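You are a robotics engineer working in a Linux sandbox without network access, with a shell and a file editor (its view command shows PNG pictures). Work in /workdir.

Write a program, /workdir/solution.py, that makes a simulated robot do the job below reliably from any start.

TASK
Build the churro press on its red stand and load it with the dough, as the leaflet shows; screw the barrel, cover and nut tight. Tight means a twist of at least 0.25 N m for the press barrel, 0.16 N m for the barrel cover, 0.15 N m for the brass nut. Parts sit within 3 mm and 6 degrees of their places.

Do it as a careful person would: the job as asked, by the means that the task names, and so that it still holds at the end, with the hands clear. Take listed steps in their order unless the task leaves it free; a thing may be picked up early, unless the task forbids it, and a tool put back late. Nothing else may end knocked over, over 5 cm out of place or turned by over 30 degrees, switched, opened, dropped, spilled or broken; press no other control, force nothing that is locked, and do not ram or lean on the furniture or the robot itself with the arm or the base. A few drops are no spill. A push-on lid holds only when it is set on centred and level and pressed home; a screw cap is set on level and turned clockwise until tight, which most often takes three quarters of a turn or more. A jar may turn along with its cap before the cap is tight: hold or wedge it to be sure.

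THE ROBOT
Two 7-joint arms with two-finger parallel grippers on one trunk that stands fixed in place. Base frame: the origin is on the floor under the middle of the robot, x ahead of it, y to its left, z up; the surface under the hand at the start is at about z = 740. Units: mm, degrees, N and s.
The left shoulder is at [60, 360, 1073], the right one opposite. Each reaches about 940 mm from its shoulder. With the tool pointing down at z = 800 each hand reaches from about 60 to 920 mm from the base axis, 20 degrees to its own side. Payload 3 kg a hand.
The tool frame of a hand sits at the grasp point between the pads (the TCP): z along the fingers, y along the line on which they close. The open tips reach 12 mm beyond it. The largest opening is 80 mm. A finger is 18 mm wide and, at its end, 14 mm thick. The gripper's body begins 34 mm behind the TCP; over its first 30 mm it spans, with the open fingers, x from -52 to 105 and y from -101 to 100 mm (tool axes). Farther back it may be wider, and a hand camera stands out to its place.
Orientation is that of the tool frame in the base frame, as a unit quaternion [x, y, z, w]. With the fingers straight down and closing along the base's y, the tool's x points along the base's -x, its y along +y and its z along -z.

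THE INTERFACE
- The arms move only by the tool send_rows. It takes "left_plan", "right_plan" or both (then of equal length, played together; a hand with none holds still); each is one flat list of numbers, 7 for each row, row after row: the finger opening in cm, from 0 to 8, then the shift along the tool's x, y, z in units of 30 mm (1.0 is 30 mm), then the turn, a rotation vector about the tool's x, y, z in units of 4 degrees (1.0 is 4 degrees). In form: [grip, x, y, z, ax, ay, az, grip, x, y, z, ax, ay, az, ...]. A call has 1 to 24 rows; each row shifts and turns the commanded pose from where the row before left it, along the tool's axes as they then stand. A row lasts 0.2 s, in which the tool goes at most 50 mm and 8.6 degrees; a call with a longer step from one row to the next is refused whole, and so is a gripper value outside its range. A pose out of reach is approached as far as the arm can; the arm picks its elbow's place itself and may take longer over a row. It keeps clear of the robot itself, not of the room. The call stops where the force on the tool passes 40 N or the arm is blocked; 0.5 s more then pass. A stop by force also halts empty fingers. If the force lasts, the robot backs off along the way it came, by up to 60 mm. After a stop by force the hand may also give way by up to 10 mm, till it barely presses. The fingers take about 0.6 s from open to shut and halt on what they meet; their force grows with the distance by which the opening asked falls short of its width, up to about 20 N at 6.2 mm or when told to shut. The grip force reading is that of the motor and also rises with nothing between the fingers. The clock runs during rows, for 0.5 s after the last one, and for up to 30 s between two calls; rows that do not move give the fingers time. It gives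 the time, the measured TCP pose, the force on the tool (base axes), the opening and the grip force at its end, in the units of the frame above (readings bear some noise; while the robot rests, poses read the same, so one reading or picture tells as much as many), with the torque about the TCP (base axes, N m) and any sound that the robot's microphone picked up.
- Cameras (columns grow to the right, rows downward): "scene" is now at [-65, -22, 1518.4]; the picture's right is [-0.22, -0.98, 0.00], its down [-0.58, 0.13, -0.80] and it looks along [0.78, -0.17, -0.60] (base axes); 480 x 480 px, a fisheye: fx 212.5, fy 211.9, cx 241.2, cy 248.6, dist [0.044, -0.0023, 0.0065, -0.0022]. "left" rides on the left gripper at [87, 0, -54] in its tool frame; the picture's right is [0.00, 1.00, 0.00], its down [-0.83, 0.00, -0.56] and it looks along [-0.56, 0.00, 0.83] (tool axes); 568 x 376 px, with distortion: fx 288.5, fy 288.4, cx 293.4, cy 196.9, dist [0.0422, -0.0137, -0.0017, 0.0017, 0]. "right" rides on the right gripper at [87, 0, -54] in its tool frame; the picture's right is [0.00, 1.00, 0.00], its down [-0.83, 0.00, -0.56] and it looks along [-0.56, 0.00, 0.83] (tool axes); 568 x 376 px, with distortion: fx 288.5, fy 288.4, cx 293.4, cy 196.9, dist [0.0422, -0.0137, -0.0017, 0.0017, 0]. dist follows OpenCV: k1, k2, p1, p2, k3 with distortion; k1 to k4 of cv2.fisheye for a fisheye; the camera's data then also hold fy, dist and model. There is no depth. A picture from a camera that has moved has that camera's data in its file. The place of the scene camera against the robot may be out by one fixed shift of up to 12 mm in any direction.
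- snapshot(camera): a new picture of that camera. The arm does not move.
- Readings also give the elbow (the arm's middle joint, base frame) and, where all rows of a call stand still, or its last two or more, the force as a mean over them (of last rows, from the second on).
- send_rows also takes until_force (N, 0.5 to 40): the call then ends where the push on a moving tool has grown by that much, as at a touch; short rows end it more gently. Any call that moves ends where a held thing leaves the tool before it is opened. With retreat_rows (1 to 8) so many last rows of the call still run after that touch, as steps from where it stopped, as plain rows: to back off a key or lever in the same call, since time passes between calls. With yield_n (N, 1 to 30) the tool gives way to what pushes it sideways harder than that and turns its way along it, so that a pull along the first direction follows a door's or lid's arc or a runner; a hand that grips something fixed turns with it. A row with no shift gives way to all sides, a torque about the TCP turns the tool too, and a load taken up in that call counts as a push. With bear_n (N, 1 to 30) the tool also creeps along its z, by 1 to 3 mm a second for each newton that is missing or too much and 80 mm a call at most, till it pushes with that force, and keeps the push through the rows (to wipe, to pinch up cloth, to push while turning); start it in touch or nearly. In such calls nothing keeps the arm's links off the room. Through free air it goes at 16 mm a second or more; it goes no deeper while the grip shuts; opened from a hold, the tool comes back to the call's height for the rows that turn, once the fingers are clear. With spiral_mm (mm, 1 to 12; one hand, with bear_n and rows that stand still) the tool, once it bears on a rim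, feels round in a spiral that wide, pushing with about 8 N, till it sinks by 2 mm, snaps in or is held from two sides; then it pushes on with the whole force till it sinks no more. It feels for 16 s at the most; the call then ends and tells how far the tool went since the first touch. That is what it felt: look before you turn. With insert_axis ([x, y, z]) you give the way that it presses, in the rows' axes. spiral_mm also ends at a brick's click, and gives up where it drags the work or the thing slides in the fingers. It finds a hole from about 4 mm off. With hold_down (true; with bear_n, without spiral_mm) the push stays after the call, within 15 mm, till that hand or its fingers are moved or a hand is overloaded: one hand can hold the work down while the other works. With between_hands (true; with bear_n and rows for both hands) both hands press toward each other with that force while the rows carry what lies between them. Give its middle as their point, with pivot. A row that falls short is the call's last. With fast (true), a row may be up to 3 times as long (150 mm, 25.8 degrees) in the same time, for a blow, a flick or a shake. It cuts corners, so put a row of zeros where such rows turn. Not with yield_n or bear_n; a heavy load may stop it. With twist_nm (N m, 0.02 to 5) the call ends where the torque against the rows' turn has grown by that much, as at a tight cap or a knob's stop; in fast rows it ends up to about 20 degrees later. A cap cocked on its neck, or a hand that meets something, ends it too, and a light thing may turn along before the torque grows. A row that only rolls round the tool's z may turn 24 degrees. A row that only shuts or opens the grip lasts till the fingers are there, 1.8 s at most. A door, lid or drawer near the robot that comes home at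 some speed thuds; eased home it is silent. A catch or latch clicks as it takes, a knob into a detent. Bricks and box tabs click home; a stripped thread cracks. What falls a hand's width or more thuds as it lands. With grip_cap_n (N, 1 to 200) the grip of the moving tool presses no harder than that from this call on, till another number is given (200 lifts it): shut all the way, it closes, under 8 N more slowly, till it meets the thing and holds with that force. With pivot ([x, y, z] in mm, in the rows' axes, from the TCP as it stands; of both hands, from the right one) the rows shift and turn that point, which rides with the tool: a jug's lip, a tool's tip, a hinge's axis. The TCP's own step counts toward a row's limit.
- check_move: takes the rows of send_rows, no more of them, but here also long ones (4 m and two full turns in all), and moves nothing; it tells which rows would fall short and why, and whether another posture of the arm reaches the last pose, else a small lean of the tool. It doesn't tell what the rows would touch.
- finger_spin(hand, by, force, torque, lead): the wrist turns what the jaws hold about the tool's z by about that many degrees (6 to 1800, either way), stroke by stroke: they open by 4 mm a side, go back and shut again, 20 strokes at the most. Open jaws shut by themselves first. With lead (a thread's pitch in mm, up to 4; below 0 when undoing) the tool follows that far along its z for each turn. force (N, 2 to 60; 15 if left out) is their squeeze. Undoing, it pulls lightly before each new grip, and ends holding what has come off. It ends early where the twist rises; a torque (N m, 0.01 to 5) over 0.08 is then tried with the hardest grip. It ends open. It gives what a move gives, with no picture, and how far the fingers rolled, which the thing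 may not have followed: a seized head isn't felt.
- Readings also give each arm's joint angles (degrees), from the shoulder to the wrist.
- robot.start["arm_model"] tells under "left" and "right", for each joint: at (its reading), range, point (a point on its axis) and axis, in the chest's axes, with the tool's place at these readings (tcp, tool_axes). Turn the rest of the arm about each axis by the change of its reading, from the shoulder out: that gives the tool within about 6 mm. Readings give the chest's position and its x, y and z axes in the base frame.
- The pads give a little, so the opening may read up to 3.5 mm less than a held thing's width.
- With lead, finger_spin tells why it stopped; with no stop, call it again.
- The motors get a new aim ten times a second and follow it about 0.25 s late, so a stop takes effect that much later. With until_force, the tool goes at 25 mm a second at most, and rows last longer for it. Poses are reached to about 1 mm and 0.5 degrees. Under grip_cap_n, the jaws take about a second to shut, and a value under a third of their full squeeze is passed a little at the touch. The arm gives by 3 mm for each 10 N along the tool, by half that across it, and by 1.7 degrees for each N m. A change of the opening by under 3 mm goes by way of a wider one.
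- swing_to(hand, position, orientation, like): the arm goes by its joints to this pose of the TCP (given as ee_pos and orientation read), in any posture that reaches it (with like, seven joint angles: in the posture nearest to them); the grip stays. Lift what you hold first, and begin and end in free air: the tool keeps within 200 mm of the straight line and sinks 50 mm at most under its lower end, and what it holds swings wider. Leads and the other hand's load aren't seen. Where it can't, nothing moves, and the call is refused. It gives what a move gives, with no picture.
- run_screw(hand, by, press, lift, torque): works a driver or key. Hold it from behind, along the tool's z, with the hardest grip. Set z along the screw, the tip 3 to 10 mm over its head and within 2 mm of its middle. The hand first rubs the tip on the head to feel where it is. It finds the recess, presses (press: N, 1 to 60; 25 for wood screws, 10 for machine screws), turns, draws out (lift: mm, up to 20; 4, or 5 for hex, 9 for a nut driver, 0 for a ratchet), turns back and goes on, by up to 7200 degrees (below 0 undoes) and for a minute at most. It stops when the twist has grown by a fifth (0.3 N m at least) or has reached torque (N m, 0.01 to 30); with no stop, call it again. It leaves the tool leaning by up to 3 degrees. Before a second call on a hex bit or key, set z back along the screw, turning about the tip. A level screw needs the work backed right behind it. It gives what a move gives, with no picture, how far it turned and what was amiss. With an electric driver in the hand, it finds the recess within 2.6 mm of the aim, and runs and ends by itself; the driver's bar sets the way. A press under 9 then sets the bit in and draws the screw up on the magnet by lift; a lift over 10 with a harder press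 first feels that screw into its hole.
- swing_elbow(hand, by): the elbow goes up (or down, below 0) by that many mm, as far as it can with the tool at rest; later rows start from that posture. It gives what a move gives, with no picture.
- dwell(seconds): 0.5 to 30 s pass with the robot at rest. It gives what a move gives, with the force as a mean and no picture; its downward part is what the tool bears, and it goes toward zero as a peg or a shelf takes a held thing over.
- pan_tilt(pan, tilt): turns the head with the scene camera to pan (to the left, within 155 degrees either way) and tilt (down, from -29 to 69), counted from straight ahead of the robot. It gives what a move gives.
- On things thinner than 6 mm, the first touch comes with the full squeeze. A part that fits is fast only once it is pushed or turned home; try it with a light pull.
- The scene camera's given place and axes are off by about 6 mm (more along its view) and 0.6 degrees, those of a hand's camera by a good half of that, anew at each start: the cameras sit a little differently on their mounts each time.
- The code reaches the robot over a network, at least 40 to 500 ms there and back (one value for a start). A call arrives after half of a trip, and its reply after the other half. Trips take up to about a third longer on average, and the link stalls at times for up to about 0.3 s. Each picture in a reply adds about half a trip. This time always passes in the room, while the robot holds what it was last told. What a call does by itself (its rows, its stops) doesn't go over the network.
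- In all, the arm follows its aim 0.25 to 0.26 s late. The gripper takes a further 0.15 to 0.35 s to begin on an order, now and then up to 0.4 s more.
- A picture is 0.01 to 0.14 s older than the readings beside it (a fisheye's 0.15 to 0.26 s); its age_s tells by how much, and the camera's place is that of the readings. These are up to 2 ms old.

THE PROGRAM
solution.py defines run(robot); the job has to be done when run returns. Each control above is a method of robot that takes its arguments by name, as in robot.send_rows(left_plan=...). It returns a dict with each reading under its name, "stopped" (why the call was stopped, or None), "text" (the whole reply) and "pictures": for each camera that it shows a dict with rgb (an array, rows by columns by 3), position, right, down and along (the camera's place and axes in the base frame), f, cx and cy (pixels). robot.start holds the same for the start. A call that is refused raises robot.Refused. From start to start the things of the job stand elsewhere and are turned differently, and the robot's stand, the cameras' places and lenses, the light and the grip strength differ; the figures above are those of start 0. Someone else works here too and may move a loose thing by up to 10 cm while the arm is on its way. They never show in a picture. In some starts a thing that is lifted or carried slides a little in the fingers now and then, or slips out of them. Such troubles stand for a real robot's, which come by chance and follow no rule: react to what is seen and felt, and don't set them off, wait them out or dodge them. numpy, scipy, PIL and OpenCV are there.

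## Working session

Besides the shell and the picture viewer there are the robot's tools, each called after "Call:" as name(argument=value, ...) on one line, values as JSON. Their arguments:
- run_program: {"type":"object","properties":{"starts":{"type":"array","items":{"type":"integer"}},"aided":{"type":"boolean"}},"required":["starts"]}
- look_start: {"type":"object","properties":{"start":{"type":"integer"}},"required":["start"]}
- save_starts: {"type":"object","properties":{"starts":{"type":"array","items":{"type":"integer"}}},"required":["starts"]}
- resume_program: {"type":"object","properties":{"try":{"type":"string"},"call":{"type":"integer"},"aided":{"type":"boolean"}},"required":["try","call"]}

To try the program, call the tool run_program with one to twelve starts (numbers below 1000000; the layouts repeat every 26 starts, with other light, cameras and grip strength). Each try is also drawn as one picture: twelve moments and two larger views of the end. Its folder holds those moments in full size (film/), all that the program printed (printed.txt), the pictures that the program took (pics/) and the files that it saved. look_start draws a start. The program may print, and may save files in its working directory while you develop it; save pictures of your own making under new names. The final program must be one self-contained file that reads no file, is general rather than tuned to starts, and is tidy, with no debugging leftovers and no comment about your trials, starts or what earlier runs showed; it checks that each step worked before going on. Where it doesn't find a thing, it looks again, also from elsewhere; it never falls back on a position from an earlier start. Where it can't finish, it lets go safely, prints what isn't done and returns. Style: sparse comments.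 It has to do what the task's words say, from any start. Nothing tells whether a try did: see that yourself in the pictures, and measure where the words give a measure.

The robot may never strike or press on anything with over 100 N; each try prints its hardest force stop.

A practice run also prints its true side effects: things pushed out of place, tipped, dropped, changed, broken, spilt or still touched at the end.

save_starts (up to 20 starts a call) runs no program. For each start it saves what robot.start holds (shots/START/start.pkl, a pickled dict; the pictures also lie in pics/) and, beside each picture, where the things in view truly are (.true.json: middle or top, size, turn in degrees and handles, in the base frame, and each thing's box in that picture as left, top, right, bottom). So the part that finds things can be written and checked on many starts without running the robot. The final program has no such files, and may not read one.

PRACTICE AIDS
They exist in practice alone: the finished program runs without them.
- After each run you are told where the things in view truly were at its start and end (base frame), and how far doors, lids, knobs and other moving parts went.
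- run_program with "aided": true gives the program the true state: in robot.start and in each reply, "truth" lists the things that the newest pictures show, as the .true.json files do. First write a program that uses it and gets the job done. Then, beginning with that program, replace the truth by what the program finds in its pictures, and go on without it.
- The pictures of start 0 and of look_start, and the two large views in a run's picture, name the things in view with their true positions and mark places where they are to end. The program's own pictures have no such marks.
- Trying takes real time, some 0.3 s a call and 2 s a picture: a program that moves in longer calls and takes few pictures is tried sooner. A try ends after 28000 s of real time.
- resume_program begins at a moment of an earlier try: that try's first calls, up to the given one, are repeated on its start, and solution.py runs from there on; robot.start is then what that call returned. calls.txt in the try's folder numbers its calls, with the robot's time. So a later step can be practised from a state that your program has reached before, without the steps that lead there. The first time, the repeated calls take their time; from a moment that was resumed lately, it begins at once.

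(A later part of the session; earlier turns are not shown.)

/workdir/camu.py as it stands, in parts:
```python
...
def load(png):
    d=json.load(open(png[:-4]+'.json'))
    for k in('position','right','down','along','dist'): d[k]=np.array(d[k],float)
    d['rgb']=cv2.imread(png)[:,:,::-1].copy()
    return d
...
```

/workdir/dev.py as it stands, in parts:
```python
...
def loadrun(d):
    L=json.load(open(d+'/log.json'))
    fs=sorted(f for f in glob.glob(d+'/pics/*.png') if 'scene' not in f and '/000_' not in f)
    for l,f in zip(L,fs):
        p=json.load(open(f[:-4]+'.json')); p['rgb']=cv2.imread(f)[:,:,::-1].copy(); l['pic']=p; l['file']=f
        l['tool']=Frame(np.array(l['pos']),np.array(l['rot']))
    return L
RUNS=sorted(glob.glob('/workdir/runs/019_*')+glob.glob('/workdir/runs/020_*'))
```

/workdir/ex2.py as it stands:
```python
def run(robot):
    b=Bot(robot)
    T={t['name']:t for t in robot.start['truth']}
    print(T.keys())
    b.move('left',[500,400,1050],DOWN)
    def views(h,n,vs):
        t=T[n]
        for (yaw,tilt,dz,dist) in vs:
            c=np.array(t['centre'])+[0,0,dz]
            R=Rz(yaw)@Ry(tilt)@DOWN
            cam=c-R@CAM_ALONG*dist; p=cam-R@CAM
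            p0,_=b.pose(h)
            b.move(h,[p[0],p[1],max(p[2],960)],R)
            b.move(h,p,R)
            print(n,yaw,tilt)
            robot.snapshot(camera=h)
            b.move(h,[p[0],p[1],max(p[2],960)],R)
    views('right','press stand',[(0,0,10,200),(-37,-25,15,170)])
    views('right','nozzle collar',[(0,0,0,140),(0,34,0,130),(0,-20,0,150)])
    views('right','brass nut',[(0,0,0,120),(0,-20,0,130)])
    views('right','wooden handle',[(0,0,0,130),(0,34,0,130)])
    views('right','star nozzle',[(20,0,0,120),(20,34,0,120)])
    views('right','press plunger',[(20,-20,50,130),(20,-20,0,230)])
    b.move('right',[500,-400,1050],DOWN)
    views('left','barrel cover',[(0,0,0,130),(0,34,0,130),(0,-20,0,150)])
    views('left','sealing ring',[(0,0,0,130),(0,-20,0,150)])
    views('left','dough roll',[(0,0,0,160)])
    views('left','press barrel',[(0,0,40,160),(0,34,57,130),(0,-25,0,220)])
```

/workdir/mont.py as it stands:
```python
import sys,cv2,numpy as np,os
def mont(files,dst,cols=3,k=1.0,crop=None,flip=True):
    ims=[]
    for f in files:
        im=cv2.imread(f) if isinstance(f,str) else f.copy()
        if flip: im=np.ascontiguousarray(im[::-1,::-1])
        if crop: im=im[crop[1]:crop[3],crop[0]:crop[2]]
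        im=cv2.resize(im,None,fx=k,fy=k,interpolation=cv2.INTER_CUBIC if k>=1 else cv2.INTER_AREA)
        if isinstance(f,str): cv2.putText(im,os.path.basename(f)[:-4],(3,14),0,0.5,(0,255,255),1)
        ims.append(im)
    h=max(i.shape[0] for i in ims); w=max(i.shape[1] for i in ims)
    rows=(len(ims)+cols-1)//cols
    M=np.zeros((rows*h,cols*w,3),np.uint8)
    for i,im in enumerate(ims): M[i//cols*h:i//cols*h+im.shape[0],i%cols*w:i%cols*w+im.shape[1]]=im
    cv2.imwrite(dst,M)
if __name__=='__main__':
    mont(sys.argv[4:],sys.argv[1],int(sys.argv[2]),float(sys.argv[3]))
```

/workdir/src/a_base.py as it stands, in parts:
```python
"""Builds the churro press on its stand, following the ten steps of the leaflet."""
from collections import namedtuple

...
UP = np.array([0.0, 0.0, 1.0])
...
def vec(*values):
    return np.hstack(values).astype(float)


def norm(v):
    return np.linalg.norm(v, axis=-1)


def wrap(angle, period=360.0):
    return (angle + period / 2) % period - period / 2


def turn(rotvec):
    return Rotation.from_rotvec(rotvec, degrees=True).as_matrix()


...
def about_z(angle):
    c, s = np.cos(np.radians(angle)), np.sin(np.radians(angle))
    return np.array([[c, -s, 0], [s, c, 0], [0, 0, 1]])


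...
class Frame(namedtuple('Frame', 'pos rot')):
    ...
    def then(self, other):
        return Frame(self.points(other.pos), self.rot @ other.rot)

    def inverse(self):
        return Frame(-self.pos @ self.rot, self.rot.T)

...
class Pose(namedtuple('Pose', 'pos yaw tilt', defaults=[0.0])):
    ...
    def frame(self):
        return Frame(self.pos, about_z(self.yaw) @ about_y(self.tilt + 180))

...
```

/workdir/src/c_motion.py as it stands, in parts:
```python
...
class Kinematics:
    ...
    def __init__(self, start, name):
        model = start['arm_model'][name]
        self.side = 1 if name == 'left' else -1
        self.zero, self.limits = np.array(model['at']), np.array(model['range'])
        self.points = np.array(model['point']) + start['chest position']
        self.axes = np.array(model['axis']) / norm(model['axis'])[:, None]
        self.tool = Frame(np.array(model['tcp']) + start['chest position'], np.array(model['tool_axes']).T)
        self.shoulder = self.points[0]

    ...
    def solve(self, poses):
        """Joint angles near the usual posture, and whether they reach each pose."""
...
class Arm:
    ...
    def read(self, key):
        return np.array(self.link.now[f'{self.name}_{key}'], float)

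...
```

View /workdir/v/m1.png

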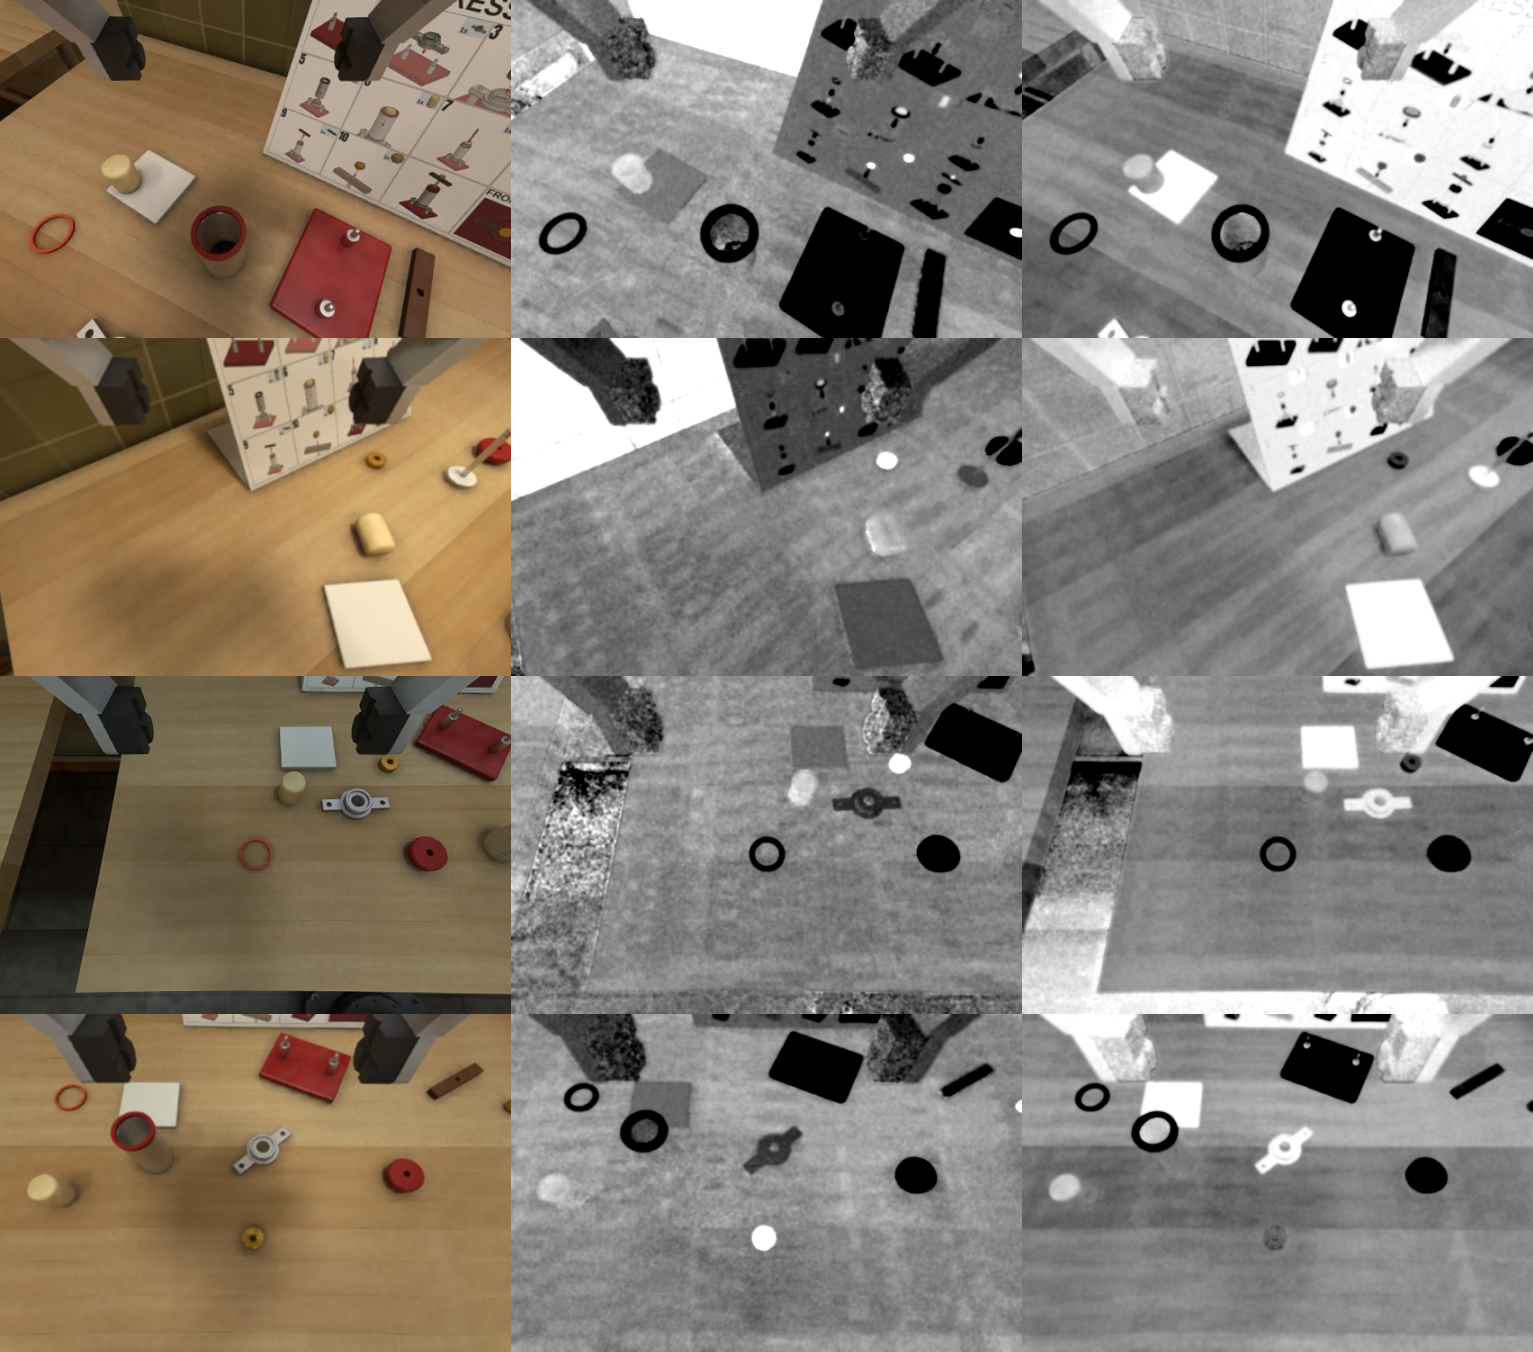

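```bash
cd /workdir && cat > src/b_shapes.py <<'E'


# ---------------------------------------------------------------- the shapes of things

RED, ORANGE, BRASS, GREY, BROWN, CREAM, SHINY, HAND, NOTHING = range(9)


def segment(a, b, step):
    count = max(1, int(round(norm(b - a) / step)))
    return a + (np.arange(count)[:, None] + 0.5) / count * (b - a), np.tile((b - a) / norm(b - a), (count, 1))


def stacked(rows):
    return tuple(np.concatenate(column) for column in zip(*rows))


class Solid(namedtuple('Solid', 'colour middle half round bore')):
    """An upright box, cylinder or tube."""

    def distance(self, points):
        q = np.abs(points - self.middle)
        if self.round:
            radial = norm(q[..., :2])
            across = np.maximum(radial - self.half[0], self.bore - radial) if self.bore else radial - self.half[0]
            q = np.stack([across, q[..., 2] - self.half[2]], -1)
        else:
            q = q - self.half
        return norm(np.maximum(q, 0)) + np.minimum(q.max(-1), 0)

    def entry(self, eye, rays):
        """Where each ray from the eye first meets the solid, as a multiple of the ray."""
        eye = eye - self.middle
        rays = np.where(np.abs(rays) < 1e-9, 1e-9, rays).T
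        ends = (-self.half - eye)[:, None] / rays, (self.half - eye)[:, None] / rays
        first, last = np.minimum(*ends).max(0), np.maximum(*ends).min(0)
        if self.round:
            flat = rays[0] ** 2 + rays[1] ** 2
            nearest = -(eye[:2] @ rays[:2]) / flat
            miss = eye[:2] @ eye[:2] / flat - nearest ** 2
            outer, inner = (np.sqrt(np.maximum(r ** 2 / flat - miss, 0)) for r in (self.half[0], self.bore))
            first, last = np.maximum(first, nearest - outer), np.minimum(last, nearest + outer)
            first = np.where(np.abs(first - nearest) < inner, nearest + inner, first)
        return np.where((first < last) & (last > 0), first, np.inf)

    @property
    def corners(self):
        return self.half * [[1, 1, 0], [-1, 1, 0], [-1, -1, 0], [1, -1, 0]]

    def outline(self, step, radius=None):
        """Points round the cross-section, and the directions along it."""
        if not self.round:
            return stacked(segment(a, b, step) for a, b in zip(self.corners, np.roll(self.corners, -1, 0)))
        radius = radius or self.half[0]
        angle = np.linspace(0, 2 * np.pi, max(8, int(2 * np.pi * radius / step)), endpoint=False)
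        cos, sin = np.cos(angle), np.sin(angle)
        return radius * np.c_[cos, sin, 0 * cos], np.c_[-sin, cos, 0 * cos]

    def rims(self, step):
        loops = [self.outline(step)] + ([self.outline(step, self.bore)] if self.bore else [])
        return stacked((points + self.middle + self.half * UP * end, along)
                       for points, along in loops for end in (1, -1))

    def flanks(self, eye, step):
        feet = self.corners
        if self.round:
            toward = (eye - self.middle) * [1, 1, 0]
            reach = max(norm(toward), self.half[0])
            spread = np.degrees(np.arccos(self.half[0] / reach))
            feet = [about_z(side * spread) @ toward * self.half[0] / reach for side in (1, -1)]
        points, along = segment(self.middle - self.half * UP, self.middle + self.half * UP, step)
        return stacked((points + foot, along) for foot in feet)

    def skin(self, step):
        rise = self.half * UP
        wall = self.outline(step)[0] + segment(-rise, rise, step)[0][:, None]
        if self.round:
            radii = segment(vec(self.bore, 0, 0), self.half * [1, 0, 0], step)[0][:, 0]
            face = np.vstack([self.outline(step, radius)[0] for radius in radii])
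        else:
            x, y = (segment(-self.half * axis, self.half * axis, step)[0] for axis in np.eye(3)[:2])
            face = (x + y[:, None]).reshape(-1, 3)
        return np.vstack([wall.reshape(-1, 3), face + rise, face - rise]) + self.middle


def tube(colour, width, low, high, bore=0.0, x=0.0):
    return Solid(colour, vec(x, 0, (low + high) / 2), vec(width, width, high - low) / 2, True, bore / 2)


def block(colour, *ranges):
    return Solid(colour, np.mean(ranges, 1), np.abs(np.diff(ranges)[:, 0]) / 2, False, 0.0)


class Shape:
    """Solids that make up one thing. Its frame lies in the middle of its underside; `period` is the
    turn after which it looks the same, 0 for a round thing."""

    def __init__(self, name, solids, period=0):
        self.name, self.solids, self.period = name, solids, period
        self.height = max(s.middle[2] + s.half[2] for s in solids)
        self.radius = max(norm(s.middle[:2]) + (s.half[0] if s.round else norm(s.half[:2])) for s in solids)
        self.size = np.hypot(self.radius, self.height / 2)
        self.step = float(np.clip(self.size / 16, 2, 12))

    @cached_property
    def rims(self):
        return stacked(s.rims(self.step) for s in self.solids)

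    @cached_property
    def skin(self):
        skin = np.vstack([s.skin(self.step * 1.6) for s in self.solids])
        return skin[self.distance(skin) > -0.1]

    @cached_property
    def cloud(self):
        return np.vstack([self.skin, self.rims[0][::2]])

    def distance(self, points):
        return np.min([s.distance(points) for s in self.solids], 0)


class Body(namedtuple('Body', 'shape frame')):
    @property
    def middle(self):
        return self.frame.points(UP * self.shape.height / 2)

    @property
    def cloud(self):
        return self.frame.points(self.shape.cloud)

    def moved(self, motion):
        return Body(self.shape, motion.then(self.frame))

    def distance(self, points):
        return self.shape.distance(self.frame.local(points))

    def edges(self, eye):
        """Points on the edges that an eye may see, and the directions along them."""
        flanks = [s.flanks(self.frame.local(eye), self.shape.step) for s in self.shape.solids]
        points, along = stacked([self.shape.rims] + flanks)
        return self.frame.points(points), along @ self.frame.rot.T


def cast(bodies, eye, rays):
    """For each ray, how far it gets, the body that it meets and the colour there."""
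    depth, owner, colour = np.full(len(rays), np.inf), np.full(len(rays), -1), np.full(len(rays), NOTHING)
    units = rays / norm(rays)[:, None]
    for number, body in enumerate(bodies):
        offset = body.middle - eye
        near = np.flatnonzero(offset @ offset - (units @ offset) ** 2 < body.shape.size ** 2)
        for solid in body.shape.solids if len(near) else []:
            entry = solid.entry(body.frame.local(eye), rays[near] @ body.frame.rot)
            first = entry < depth[near]
            depth[near[first]], owner[near[first]], colour[near[first]] = entry[first], number, solid.colour
    return depth, owner, colour


STAND = Shape('stand', [block(RED, (-80, 80), (-60, 60), (0, 16))] + [
    tube(SHINY, *size, x=x) for x in (-50, 50) for size in ((18, 16, 46), (8, 46, 63))], 180)
COLLAR = Shape('nozzle collar', [
    block(GREY, (-62, -28), (-11, 11), (0, 12)), block(GREY, (28, 62), (-11, 11), (0, 12)),
    tube(GREY, 60, 0, 12, 24), tube(GREY, 47.5, 12, 22, 24), tube(GREY, 47.5, 22, 26, 37.5)], 180)
NOZZLE = Shape('star nozzle', [tube(BRASS, 36, 0, 14)])
RING = Shape('sealing ring', [tube(ORANGE, 59, 0, 6, 48.5)])
BARREL = Shape('barrel', [tube(SHINY, 58, 0, 105, 49), tube(RED, 62, 105, 114, 49)])
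DOUGH = Shape('dough', [tube(CREAM, 43, 0, 58)])
PLUNGER = Shape('plunger', [tube(GREY, 47, 0, 12), tube(SHINY, 10, 12, 107), tube(SHINY, 8.5, 107, 120),
                            tube(SHINY, 6, 120, 135.5)])
COVER = Shape('cover', [tube(SHINY, 47, 0, 8, 11.5), tube(RED, 60, 8, 24, 11.5)])
HANDLE = Shape('handle', [block(BROWN, (-60, 60), (-12, 12), (0, 14))], 180)
NUT = Shape('brass nut', [tube(BRASS, 25, 0, 14), tube(BRASS, 16, 14, 18)])
BOARD = Shape('dough board', [block(GREY, (-55, 55), (-50, 50), (0, 12))], 180)
LEAFLET = Shape('leaflet', [block(GREY, (-1, 1), (-210, 210), (0, 297))], 360)


def fingers(opening):
    ranges = [((-9.5, 9.5), (0, 17), (-9, 12)), ((-10, 10), (1, 23), (-21, -9)), ((-11, 11), (1, 29), (-34, -21))]
    return [block(HAND, x, side * (opening / 2 + np.array(y)), z) for x, y, z in ranges for side in (1, -1)]


PALM = [block(HAND, (-21, 21), (-104, 104), (-52, -34)), block(HAND, (-33, 33), (-104, 104), (-105, -52)),
        block(HAND, (-53, -30), (-20, 20), (-85, -44)), block(HAND, (30, 80), (-18, 18), (-102, -70)),
        block(HAND, (76, 113), (-24, 24), (-86, -48)), tube(HAND, 100, -270, -105)]
E
sed -i 's/^from collections import namedtuple/from collections import namedtuple\nfrom functools import cached_property/' src/a_base.py
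git -C /workdir status >/dev/null 2>&1 || (git init -q . 2>/dev/null; echo no-git)
mv src/c_motion.py src/d_motion.py
cat > src/c_vision.py <<'E'


# ---------------------------------------------------------------- seeing

def ramp(value, low, high):
    return np.clip((value - low) / (high - low), 0, 1)


def sample(image, pixels):
    pixels = pixels.astype(np.float32)
    return cv2.remap(image, pixels[..., 0], pixels[..., 1], cv2.INTER_LINEAR, borderMode=cv2.BORDER_REPLICATE)


def twist(pivot, motion):
    """The rigid motion by three shifts and three turns along the axes of the pivot frame."""
    return pivot.then(Frame(motion[:3], turn(motion[3:]))).then(pivot.inverse())


class Camera:
    """What has been learnt about a hand camera: the table's colour in it, and how it sits on its mount."""

    def __init__(self):
        self.table = None
        self.error = np.zeros(6)


class View:
    def __init__(self, camera, picture, tool, opening):
        self.camera, self.tool = camera, tool
        axes = np.array([picture[key] for key in ('right', 'down', 'along')], float).T
        self.nominal = Frame(np.array(picture['position'], float), Rotation.from_matrix(axes).as_matrix())
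        self.focal, self.centre = vec(picture['f'], picture['fy']), vec(picture['cx'], picture['cy'])
        self.dist = np.array(picture['dist'], float)
        self.hand = Body(Shape('hand', fingers(opening)), tool)
        self.rgb = cv2.GaussianBlur(np.float32(picture['rgb']), (0, 0), 0.7)
        self.limits = np.array(self.rgb.shape[1::-1]) - 1
        if camera.table is None:
            camera.table = np.median(self.tones()[40:260, 150:420], (0, 1))

    def tones(self):
        red, green, blue = np.log(self.rgb + 6).transpose(2, 0, 1)
        return np.dstack([red - green, green - blue, (red + green) / 2])

    @cached_property
    def tints(self):
        """For each colour, how much every pixel looks like it, judged against the table."""
        red, warm, light = (self.tones() - self.camera.table).transpose(2, 0, 1)
        yellow = warm - 1.3 * red
        return {RED: ramp(-yellow, 0.25, 0.75) * ramp(red - warm, 0.25, 0.5),
                ORANGE: ramp(red, 0.08, 0.4) * ramp(warm, -0.15, -0.03) * ramp(light, -1.2, -0.8),
                BRASS: ramp(yellow, 0.15, 0.5),
                GREY: ramp(-red, 0.03, 0.13) * ramp(-warm, 0.05, 0.2),
                BROWN: ramp(-yellow, 0.03, 0.17) * ramp(-red, -0.62, -0.45) * ramp(-light, 0.1, 0.35),
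                CREAM: ramp(cv2.GaussianBlur(yellow, (0, 0), 0.8), 0.03, 0.1) * ramp(-yellow, -0.35, -0.25)}

    @property
    def eye(self):
        return self.nominal.then(Frame(self.camera.error[:3], turn(self.camera.error[3:])))

    def project(self, points):
        local = self.eye.local(points)
        x, y = np.moveaxis(local[..., :2] / np.maximum(local[..., 2:], 1), -1, 0)
        k1, k2, p1, p2, k3 = self.dist
        r2 = np.minimum(x * x + y * y, 2.0)
        gain = 1 + r2 * (k1 + r2 * (k2 + r2 * k3)) + 2 * (p1 * y + p2 * x).clip(-0.02, 0.02)
        return np.stack([x * gain + p2 * r2, y * gain + p1 * r2], -1) * self.focal + self.centre

    def shows(self, pixels, margin=3):
        return ((pixels > margin) & (pixels < self.limits - margin)).all(-1)

    def contour(self, bodies, others):
        """The visible edge points of the bodies, their normals in the picture, and the colours
        on both sides. Where only one side is on the bodies, the normal points off them."""
        eye = self.eye.pos
        points, along = stacked(body.edges(eye) for body in bodies)
        across = np.cross(points - eye, along)
        keep = self.shows(self.project(points)) & (norm(across) > 0.3 * norm(points - eye))
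        points, along, across = points[keep], along[keep], across[keep] / norm(across[keep])[:, None]
        rays = points - eye
        aside = across * np.maximum(0.5, norm(rays) / 500)[:, None]
        casts = cast([*bodies, *others, self.hand], eye, np.vstack([rays - aside, rays + aside]))
        depth, owner, colour = (values.reshape(2, -1) for values in casts)
        own = (owner >= 0) & (owner < len(bodies))
        gap = (1 - depth) * norm(rays)
        keep = (gap.min(0) < 1) & (own | (gap < 0)).all(0) & (own & (np.abs(gap) < 6)).any(0) & (colour != HAND).all(0)
        flip = np.where(own[0] == own[1], colour[0] > colour[1], own[1])
        across[flip], colour[:, flip] = -across[flip], colour[::-1, flip]
        points, along, across, colour = points[keep], along[keep], across[keep], colour[:, keep]
        pixels = self.project(points)
        normals = (self.project(points + 0.1 * along) - pixels) @ [[0, 1], [-1, 0]]
        normals *= np.sign((normals * (self.project(points + 0.1 * across) - pixels)).sum(1))[:, None]
        return Contour(points, pixels, normals / (norm(normals)[:, None] + 1e-12), *colour)

    def colour_steps(self, contour, reach):
        """For edges between two colours, how strongly the colour falls off at offsets along the normal."""
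        offsets = np.arange(-reach - 2, reach + 2.1, 0.5)
        steps = np.zeros((len(contour.points), len(offsets) - 8))
        for colour, tint in self.tints.items():
            rows = (contour.inner == colour) & (contour.outer != colour)
            if rows.any():
                profile = sample(tint, contour.pixels[rows, None] + contour.normals[rows, None] * offsets[:, None])
                steps[rows] = (profile[:, :-8] - profile[:, 8:] + profile[:, 2:-6] - profile[:, 6:-2]) / 2
        return offsets[4:-4], steps

    def light_steps(self, contour, reach):
        offsets = np.arange(-reach - 1, reach + 1.1, 0.5)
        profile = sample(self.rgb, contour.pixels[:, None] + contour.normals[:, None] * offsets[:, None])
        change = norm(profile[:, :-4] - profile[:, 4:]) / (norm(profile.mean(1))[:, None] + 30)
        return offsets[2:-2], change * 4

    def edge_offsets(self, contour, reach, fine):
        """How far each edge lies from where it should be, in pixels, and how far that can be trusted."""
        offsets, steps = (self.light_steps if fine else self.colour_steps)(contour, reach + 0.5)
        before, middle, after = steps[:, :-2], steps[:, 1:-1], steps[:, 2:]
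        peaks = np.where((middle >= before) & (middle > after), middle, 0)
        best = np.arange(len(steps)), (peaks * (1 - 0.6 * np.abs(offsets[1:-1]) / reach)).argmax(1)
        bend = np.minimum(before[best] + after[best] - 2 * middle[best], -1e-6)
        return offsets[1:-1][best[1]] + (before[best] - after[best]) / bend / 4, ramp(peaks[best], 0.15, 0.6)

    def slopes(self, contour, pivot):
        """How each edge moves along its normal as the points are shifted and turned in the pivot frame."""
        moved = self.project(contour.points + 0.1 * pivot.rot.T[:, None])
        shift = ((moved - contour.pixels) * contour.normals).sum(-1).T / 0.1
        return np.hstack([shift, np.radians(np.cross(pivot.local(contour.points), shift))])

    def evidence(self, body, others):
        """The sums and counts of outline points that show an edge, and of skin points with the right colour."""
        contour = self.contour([body], others)
        outline = (contour.inner < SHINY) & (contour.inner != contour.outer)
        edges = self.colour_steps(contour, 1.5)[1].max(1)[outline] if outline.any() else []
        points = body.frame.points(body.shape.skin)
        pixels, rays = self.project(points), points - self.eye.pos
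        depth, owner, colour = cast([body, *others, self.hand], self.eye.pos, rays)
        seen = self.shows(pixels) & (owner == 0) & ((1 - depth) * norm(rays) < 0.5)
        skin = [sample(tint, pixels[None, seen & (colour == key)])[0] for key, tint in self.tints.items()
                if (seen & (colour == key)).any()]
        skin = np.concatenate(skin) if skin else []
        return vec(np.sum(ramp(np.array(edges), 0.1, 0.5)), len(edges), np.sum(ramp(np.array(skin), 0.1, 0.6)), len(skin))


Contour = namedtuple('Contour', 'points pixels normals inner outer')
ROUGH = (14, 9, 6, 4)
FINE = (3, 2.5, 2, 2)
ON_TABLE = vec(50, 50, 0.01, 0.01, 0.01, 50)


def measure(view, bodies, others, reach, fine):
    contour = view.contour(bodies, others)
    if not len(contour.points):
        return contour, np.zeros(0), np.zeros(0)
    return contour, *view.edge_offsets(contour, reach, fine)


def robust_step(slopes, offsets, trust, scale, drift, leeway):
    """A least-squares step that discounts stray edges and is held back by the leeway."""
    step = np.zeros(len(drift))
    for widen in (3, 2, 1.4, 1):
        weights = trust / (1 + ((offsets - slopes @ step) / (scale * widen)) ** 2) ** 2 / 4
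        step = np.linalg.solve(slopes.T * weights @ slopes + np.diag(leeway ** -2.0),
                               slopes.T @ (weights * offsets) - drift / leeway ** 2)
    return step


def fit(bodies, views, others, leeway, rough=ROUGH, fine=FINE, pivot=None):
    """The rigid motion that lays the bodies' edges on those in the pictures."""
    pivot = pivot or Frame(bodies[0].middle, np.eye(3))
    drift, motion = np.zeros(6), Frame(np.zeros(3), np.eye(3))
    for reach, sharp in [(r, False) for r in rough] + [(r, True) for r in fine]:
        here = Frame(motion.points(pivot.pos), pivot.rot)
        rows = []
        for view in views:
            contour, offsets, trust = measure(view, [b.moved(motion) for b in bodies], others, reach, sharp)
            rows.append((view.slopes(contour, here), offsets, trust))
        step = robust_step(*stacked(rows), reach / 2.5, drift, leeway)
        drift, motion = drift + step, twist(here, step).then(motion)
    return motion


def likeness(body, views, others):
    """How well the pictures bear the body out, from 0 to 1."""
    edges, outline, matches, skin = sum(view.evidence(body, others) for view in views)
    return edges / (outline + 8) * np.sqrt(matches / (skin + 3))


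def calibrate(bodies, views):
    """Finds how the cameras sit on their mounts from bodies that they saw from several sides."""
    cameras = list({id(view.camera): view.camera for view in views}.values())
    leeway = vec(*[[3, 3, 4, 0.5, 0.5, 0.5]] * len(cameras), *[ON_TABLE] * len(bodies))
    for reach, sharp in [(6, False), (4, False), (3, True), (2, True), (2, True)]:
        rows = []
        for number, body in enumerate(bodies):
            for view in views:
                contour, offsets, trust = measure(view, [body], [b for b in bodies if b is not body], reach, sharp)
                slopes = np.zeros((len(offsets), len(cameras) + len(bodies), 6))
                slopes[:, cameras.index(view.camera)] = -view.slopes(contour, view.eye)
                slopes[:, len(cameras) + number] = view.slopes(contour, Frame(body.middle, np.eye(3)))
                rows.append((slopes.reshape(len(offsets), len(leeway)), offsets, trust))
        drift = vec(*[camera.error for camera in cameras], np.zeros(6 * len(bodies)))
        steps = robust_step(*stacked(rows), reach / 2.5, drift, leeway).reshape(-1, 6)
        for camera, step in zip(cameras, steps):
            camera.error = camera.error + step
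        bodies = [b.moved(twist(Frame(b.middle, np.eye(3)), step)) for b, step in zip(bodies, steps[len(cameras):])]
    return bodies
E
cat >> dev.py <<'E'
def views_of(L):
    cams={'left':Camera(),'right':Camera()}
    V=[]
    for l in L:
        v=View(cams[l['arm']],l['pic'],l['tool'],l['w']); v.l=l; V.append(v)
    return cams,V
def truths(L):
    T={}
    for l in L:
        for t in l['truth']: T[t['name'].split()[-1]]=t
    return T
def draw(v,bodies,k=2,others=(),only=None,hand=False):
    im=cv2.resize(v.l['pic']['rgb'][:,:,::-1],None,fx=k,fy=k,interpolation=cv2.INTER_CUBIC)
    for b in (only or bodies):
        c=v.contour([b],[o for o in bodies if o is not b]+list(others))
        for p,i,o in zip(c.pixels,c.inner,c.outer):
            cv2.circle(im,tuple(np.round(((p+0.5)*k-0.5)*16).astype(int)),int(9*max(1,k/3)),(0,255,0) if i!=o and i<SHINY else (255,255,0),-1,cv2.LINE_AA,4)
    if hand:
        for p in v.project(v.hand.frame.points(v.hand.shape.rims[0])): cv2.circle(im,tuple(np.round(p*k).astype(int)),1,(255,0,255),-1)
    return im
def crop(v,b,bodies,size=300,pad=1.15):
    P=v.project(b.cloud); c=(P.min(0)+P.max(0))/2; h=max((P.max(0)-P.min(0)).max()/2*pad,12); k=size/2/h
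    M=np.array([[k,0,size/2-c[0]*k],[0,k,size/2-c[1]*k]])
    im=cv2.warpAffine(v.l['pic']['rgb'][:,:,::-1],M,(size,size),flags=cv2.INTER_CUBIC)
    ct=v.contour([b],[o for o in bodies if o.shape is not b.shape])
    for p,i,o in zip(ct.pixels,ct.inner,ct.outer):
        cv2.circle(im,tuple(np.round((M@[*p,1])*16).astype(int)),11,(0,255,0) if i!=o and i<SHINY else (255,255,0),-1,cv2.LINE_AA,4)
    return im
E
cat > t_cal.py <<'E'
from dev import *
import mont
errs={}
for d in RUNS[:int(sys.argv[1])]:
    L=loadrun(d); cams,V=views_of(L); T=truths(L); t0=time.time()
    B=[b for b in map(tbody,T.values()) if b and b.frame.lean<3]
    out=[]
    for VV in ([v for v in V if v.l['tag']=='survey'],V):
        for c in cams.values(): c.error=np.zeros(6)
        B2=calibrate(B,VV); out.append([c.error.copy() for c in cams.values()])
    print(d[-2:],'%.1fs'%(time.time()-t0),out[1][0],out[1][1],'| survey-only diff',(out[0][0]-out[1][0])[:3],(out[0][1]-out[1][1])[:3])
    for a,b in zip(B,B2): errs.setdefault(a.shape.name,[]).append([*(b.frame.pos-a.frame.pos)[:2],wrap(b.frame.yaw-a.frame.yaw) if a.shape.period else 0,likeness(b,V,[o for o in B2 if o is not b])])
    if d.endswith('27'): cv2.imwrite('v/m1.png',np.vstack([np.hstack([draw(V[i],B2,1.4,hand=True) for i in r]) for r in ((1,2),(4,5))])[::-1,::-1])
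for k,e in errs.items(): e=np.array(e); print('%-14s'%k,'mean',e.mean(0),'sd',e.std(0),'min like %.2f'%e[:,3].min())
E
python3 t_cal.py 8
```

```text
no-git
26 3.4s [-0.73  0.84 -0.1  -0.43  0.11 -0.43] [ 2.07  0.06 -0.86  0.29  0.18  0.03] | survey-only diff [0.04 0.2  0.04] [ 0.72 -1.13 -0.01]
27 4.2s [-1.5  -1.94 -6.36 -0.11 -0.3   0.12] [-1.01  0.15  0.79 -0.32 -0.45  0.32] | survey-only diff [ 0.11 -0.72 -0.23] [-0.44  1.48  0.4 ]
28 4.0s [ 4.17  2.23 -2.34 -0.39  0.05  0.48] [ 1.93  0.28 -2.7   0.31  0.17 -0.27] | survey-only diff [-0.05 -0.18 -0.36] [ 0.94 -0.22  0.04]
29 3.9s [ 1.95 -0.76 -6.35 -0.15  0.49  0.24] [-1.12  4.4   0.02 -0.1   0.19  0.16] | survey-only diff [0.91 0.11 0.51] [ 1.28  0.21 -0.09]
30 4.3s [-0.37 -0.95 -5.25  0.23 -0.22 -0.03] [ 0.4  -0.37  3.28 -0.16  0.39  0.24] | survey-only diff [-0.31 -0.22  0.43] [-0.28 -0.41  0.45]
31 4.4s [-0.35 -1.13  7.69 -0.13  0.04 -0.05] [0.04 1.59 2.01 0.65 0.24 0.13] | survey-only diff [ 0.38 -0.5  -0.14] [-1.69 -1.14  0.83]
32 3.3s [-1.27  1.95 -6.01 -0.11  0.33 -0.3 ] [-0.58  0.14  3.7  -0.05 -0.21  0.09] | survey-only diff [-0.42 -0.31  0.26] [ 0.36  0.28 -0.06]
33 3.8s [-1.74 -1.31 -0.19  0.15  0.13 -0.17] [ 4.15 -3.36 -1.87 -0.16  0.02 -0.12] | survey-only diff [ 1.87  0.33 -0.01] [-0.89  0.71  0.41]
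stand          mean [-0.08 -0.03 -0.04  0.7 ] sd [0.46 0.43 0.21 0.03] min like 0.64
nozzle collar  mean [-0.04 -0.14  0.15  0.6 ] sd [0.43 0.5  0.35 0.04] min like 0.53
star nozzle    mean [0.14 0.02 0.   0.86] sd [0.86 0.98 0.   0.01] min like 0.84
sealing ring   mean [-0.52  0.4   0.    0.96] sd [0.45 0.68 0.   0.03] min like 0.92
dough          mean [-0.84  0.09  0.    0.74] sd [0.49 0.59 0.   0.09] min like 0.61
plunger        mean [ 0.21 -0.3   0.    0.54] sd [0.41 0.69 0.   0.05] min like 0.44
handle         mean [-0.22 -0.72 -0.03  0.73] sd [0.48 0.46 0.35 0.08] min like 0.59
barrel         mean [-0.01  0.13  0.    0.8 ] sd [0.57 0.88 0.   0.06] min like 0.66
cover          mean [-0.86  0.3   0.    0.82] sd [0.35 0.56 0.   0.03] min like 0.78
brass nut      mean [ 0.74 -1.98  0.    0.76] sd [0.99 0.71 0.   0.05] min like 0.67
dough board    mean [-0.72  0.18  0.04  0.82] sd [0.5  0.61 0.12 0.04] min like 0.75
```

View /workdir/v/m1.png

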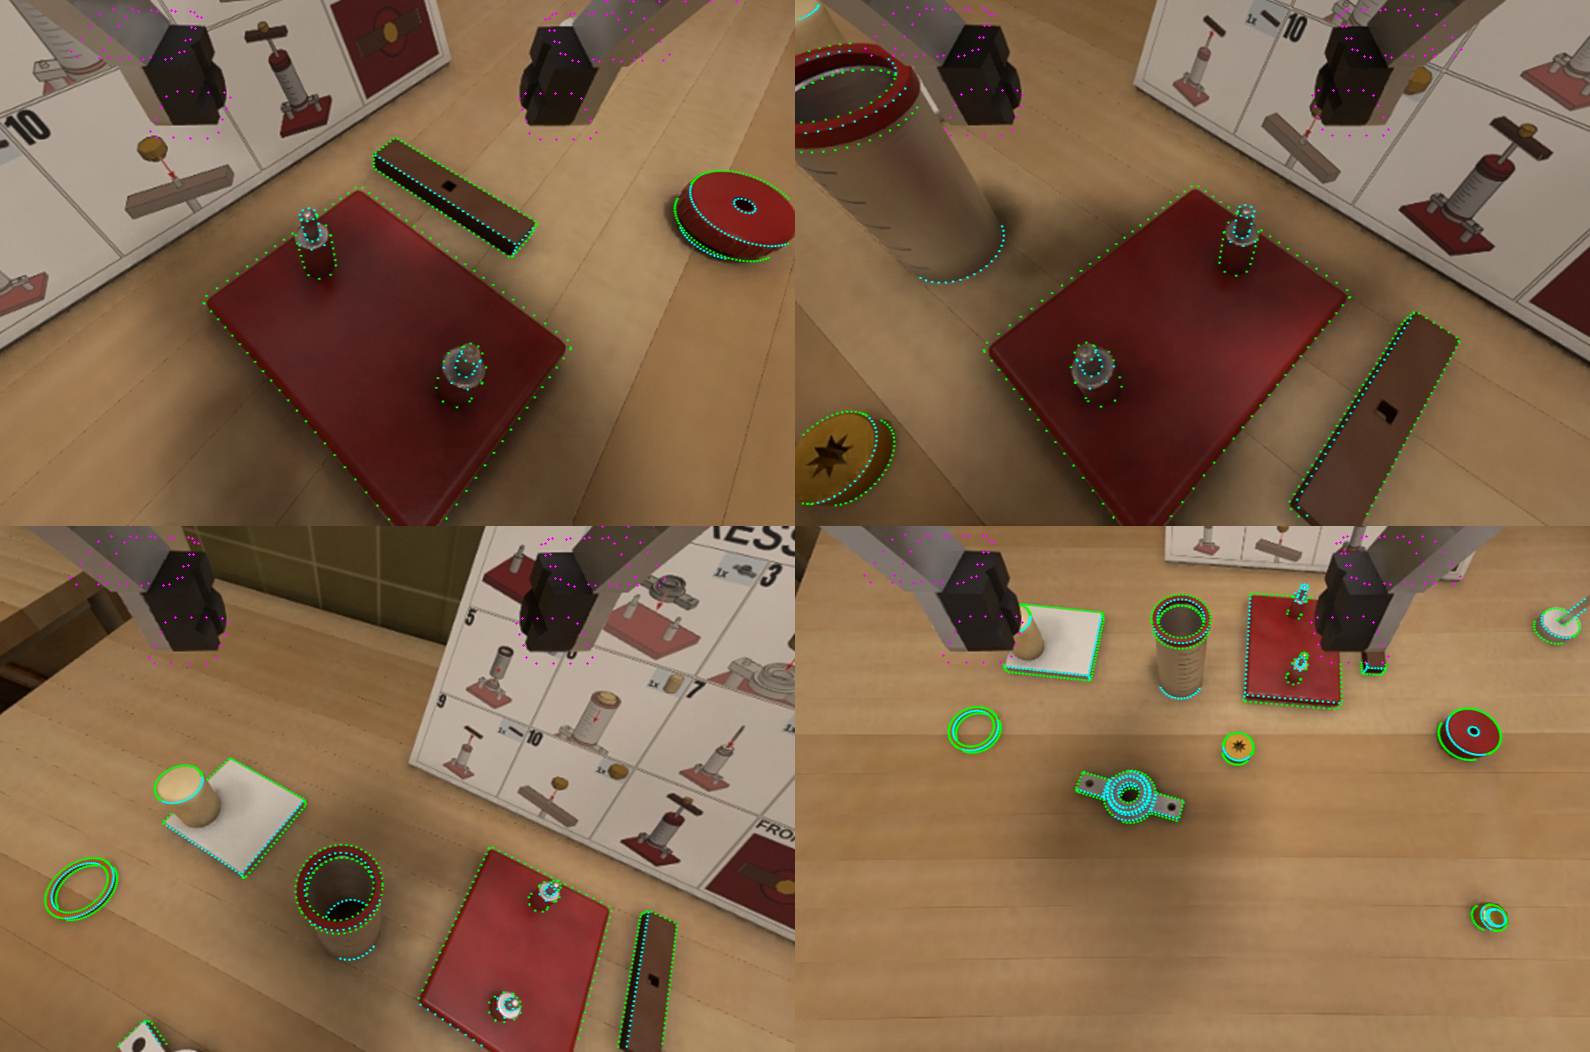

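```bash
cd /workdir && python3 - <<'E'
s=open('src/b_shapes.py').read()
s=s.replace("'colour middle half round bore')):\n    \"\"\"An upright box, cylinder or tube.\"\"\"","'colour middle half round bore bevel')):\n    \"\"\"An upright box, cylinder or tube with rounded edges.\"\"\"")
old=s[s.index("    def rims(self, step):"):s.index("    def skin(self, step):")]
new='''    def rims(self, step):
        """Points on the level edges, the directions along them, and the corners that rounding takes off."""
        loops = [(*self.outline(step), 1)] + ([(*self.outline(step, self.bore), 0)] if self.bore else [])
        return stacked((points + self.middle + self.half * UP * end, along,
                        outer * self.bevel * (np.cross(along, UP) + UP * end))
                       for points, along, outer in loops for end in (1, -1))

    def flanks(self, eye, step):
        feet, bevel = self.corners, self.bevel
        if self.round:
            toward = (eye - self.middle) * [1, 1, 0]
            reach = max(norm(toward), self.half[0])
            spread = np.degrees(np.arccos(self.half[0] / reach))
            feet, bevel = [about_z(side * spread) @ toward * self.half[0] / reach for side in (1, -1)], 0
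        points, along = segment(self.middle - self.half * UP, self.middle + self.half * UP, step)
        return stacked((points + foot, along, 0 * points + bevel * np.sign(foot)) for foot in feet)

'''
s=s.replace(old,new)
s=s.replace("def tube(colour, width, low, high, bore=0.0, x=0.0):","def tube(colour, width, low, high, bore=0.0, x=0.0, bevel=0.5):").replace("True, bore / 2)","True, bore / 2, bevel)")
s=s.replace("def block(colour, *ranges):","def block(colour, *ranges, bevel=0.5):").replace("False, 0.0)","False, 0.0, bevel)")
s=s.replace('''        """Points on the edges that an eye may see, and the directions along them."""
''','')
s=s.replace('''        points, along = stacked([self.shape.rims] + flanks)
        return self.frame.points(points), along @ self.frame.rot.T''','''        points, along, corners = stacked([self.shape.rims] + flanks)
        return self.frame.points(points), along @ self.frame.rot.T, corners @ self.frame.rot.T''')
s=s.replace("(-60, 60), (0, 16))","(-60, 60), (0, 16), bevel=3)").replace("tube(CREAM, 43, 0, 58)","tube(CREAM, 43, 0, 58, bevel=4)")
open('src/b_shapes.py','w').write(s)
s=open('src/c_vision.py').read()
old=s[s.index("        points, along = stacked(body.edges(eye)"):s.index("        pixels = self.project(points)\n        normals =")]
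new='''        points, along, corners = stacked(body.edges(eye) for body in bodies)
        across = np.cross(points - eye, along)
        keep = self.shows(self.project(points)) & (norm(across) > 0.3 * norm(points - eye))
        points, along, corners, across = points[keep], along[keep], corners[keep], unit(across[keep])
        rays = points - eye
        aside = across * np.maximum(0.5, norm(rays) / 500)[:, None]
        casts = cast([*bodies, *others, self.hand], eye, np.vstack([rays - aside, rays + aside]))
        depth, owner, colour = (values.reshape(2, -1) for values in casts)
        own = (owner >= 0) & (owner < len(bodies))
        gap = (1 - depth) * norm(rays)
        keep = (gap.min(0) < 1) & (own | (gap < 0)).all(0) & (own & (np.abs(gap) < 12)).any(0)
        keep &= (colour != HAND).all(0)
        flip = np.where(own[0] == own[1], colour[0] > colour[1], own[1])
        across[flip], colour[:, flip] = -across[flip], colour[::-1, flip]
        proud = (corners * across).sum(1)
        points = points - across * (np.sign(proud) * np.maximum(np.abs(proud) - norm(corners) / 2 ** 0.5, 0))[:, None]
        points, along, across, colour = points[keep], along[keep], across[keep], colour[:, keep]
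'''
s=s.replace(old,new).replace("normals / (norm(normals)[:, None] + 1e-12)","unit(normals)")
open('src/c_vision.py','w').write(s)
s=open('src/a_base.py').read()
s=s.replace("def wrap(","def unit(v):\n    return v / (norm(v)[..., None] + 1e-12)\n\n\ndef wrap(")
open('src/a_base.py','w').write(s)
E
cat >> dev.py <<'E'
MOUNT=Frame(vec(87,0,-54),Rotation.from_matrix(np.array([[0,1,0],[-0.83,0,-0.56],[-0.56,0,0.83]]).T).as_matrix())
def loadpic(f,w=80):
    p=json.load(open(f[:-4]+'.json')); p['rgb']=cv2.imread(f)[:,:,::-1].copy()
    eye=Frame(np.array(p['position']),Rotation.from_matrix(np.array([p['right'],p['down'],p['along']]).T).as_matrix())
    return dict(pic=p,file=f,tool=eye.then(MOUNT.inverse()),w=w,arm='left' if 'left' in f else 'right')
E
cat > t_close.py <<'E'
from dev import *
import mont
T={}
for c in ('scene','left','right'):
    for t in json.load(open(f'shots/0/pics/000_{c}.true.json')): T[t['name']]=t
B=[b for b in map(tbody,T.values()) if b]
fs=['shots/0/pics/000_left.png','shots/0/pics/000_right.png']+sorted(f for f in glob.glob('runs/005_start0/pics/*.png') if 'scene' not in f and '/000_' not in f)
cams,V=views_of([loadpic(f) for f in fs])
B2=calibrate(B,V); B2=calibrate(B2,V); print([c.error for c in cams.values()],len(V))
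ims=[]
for a,b in zip(B,B2):
    print(b.shape.name,b.frame.pos-a.frame.pos,'%.2f'%likeness(b,V,[o for o in B2 if o is not b]))
    if b.shape.name.split()[-1] not in sys.argv[1:]: continue
    vs=sorted([v for v in V if v.shows(v.project(b.middle),40)],key=lambda v:norm(v.eye.pos-b.middle))[:3]
    ims+=[crop(v,b,B2,500) for v in (vs*3)[:3]]
mont.mont(ims,'v/m1.png',3,1)
E
python3 t_close.py collar nut plunger
```

```text
Traceback (most recent call last):
  File "/workdir/t_close.py", line 5, in <module>
    for t in json.load(open(f'shots/0/pics/000_{c}.true.json')): T[t['name']]=t
                                                                   ~^^^^^^^^
TypeError: string indices must be integers, not 'str'
```

View /workdir/v/m1.png

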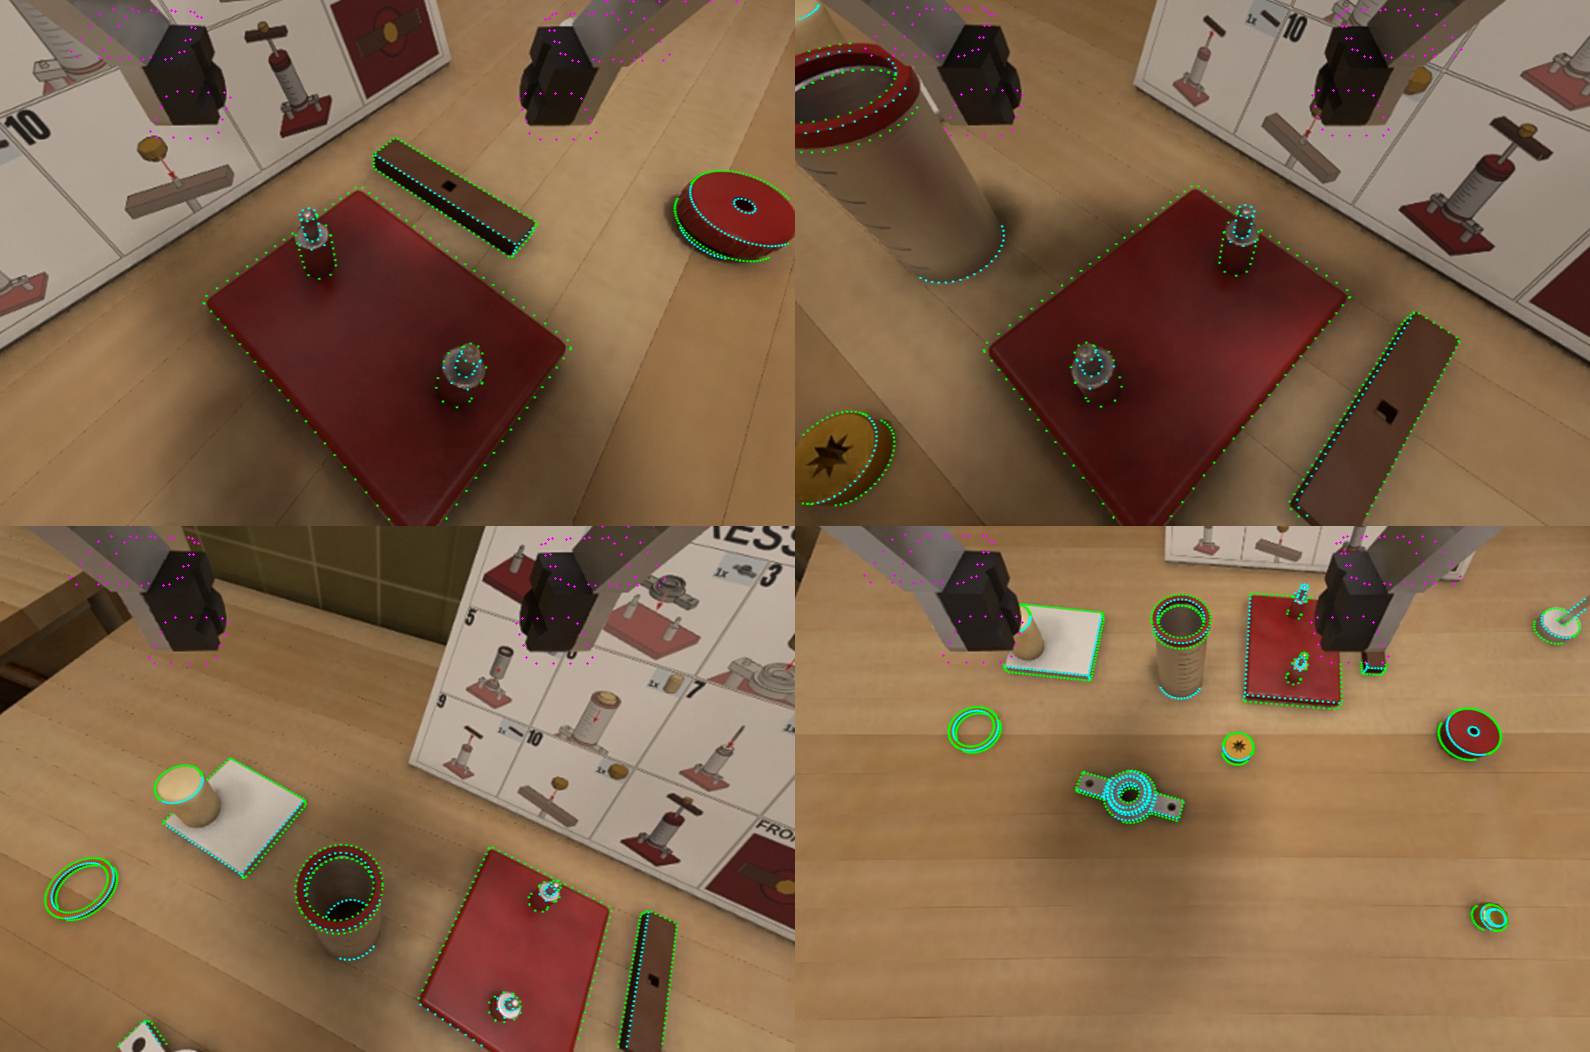

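```bash
cd /workdir && sed -i "s/.true.json')): T/.true.json'))['things']: T/" t_close.py && python3 t_close.py collar nut plunger
```

```text
[array([-0.75,  0.35, -2.5 , -0.44,  0.27,  0.4 ]), array([-3.62,  0.4 , -1.95,  0.11,  0.26,  0.05])] 24
stand [-0.41 -2.15 -0.01] 0.59
nozzle collar [-0.72 -2.71 -0.  ] 0.50
star nozzle [ 0.44 -2.19  0.01] 0.80
sealing ring [-0.72 -1.37  0.  ] 0.62
dough [-1.29 -1.04 -0.  ] 0.54
plunger [ 0.58 -2.49  0.01] 0.45
handle [-0.4  -3.07  0.01] 0.74
barrel [ 0.07 -1.48  0.  ] 0.83
cover [-0.36 -1.27 -0.01] 0.79
brass nut [ 0.6  -1.87  0.  ] 0.54
dough board [-0.43 -1.8  -0.01] 0.57
```

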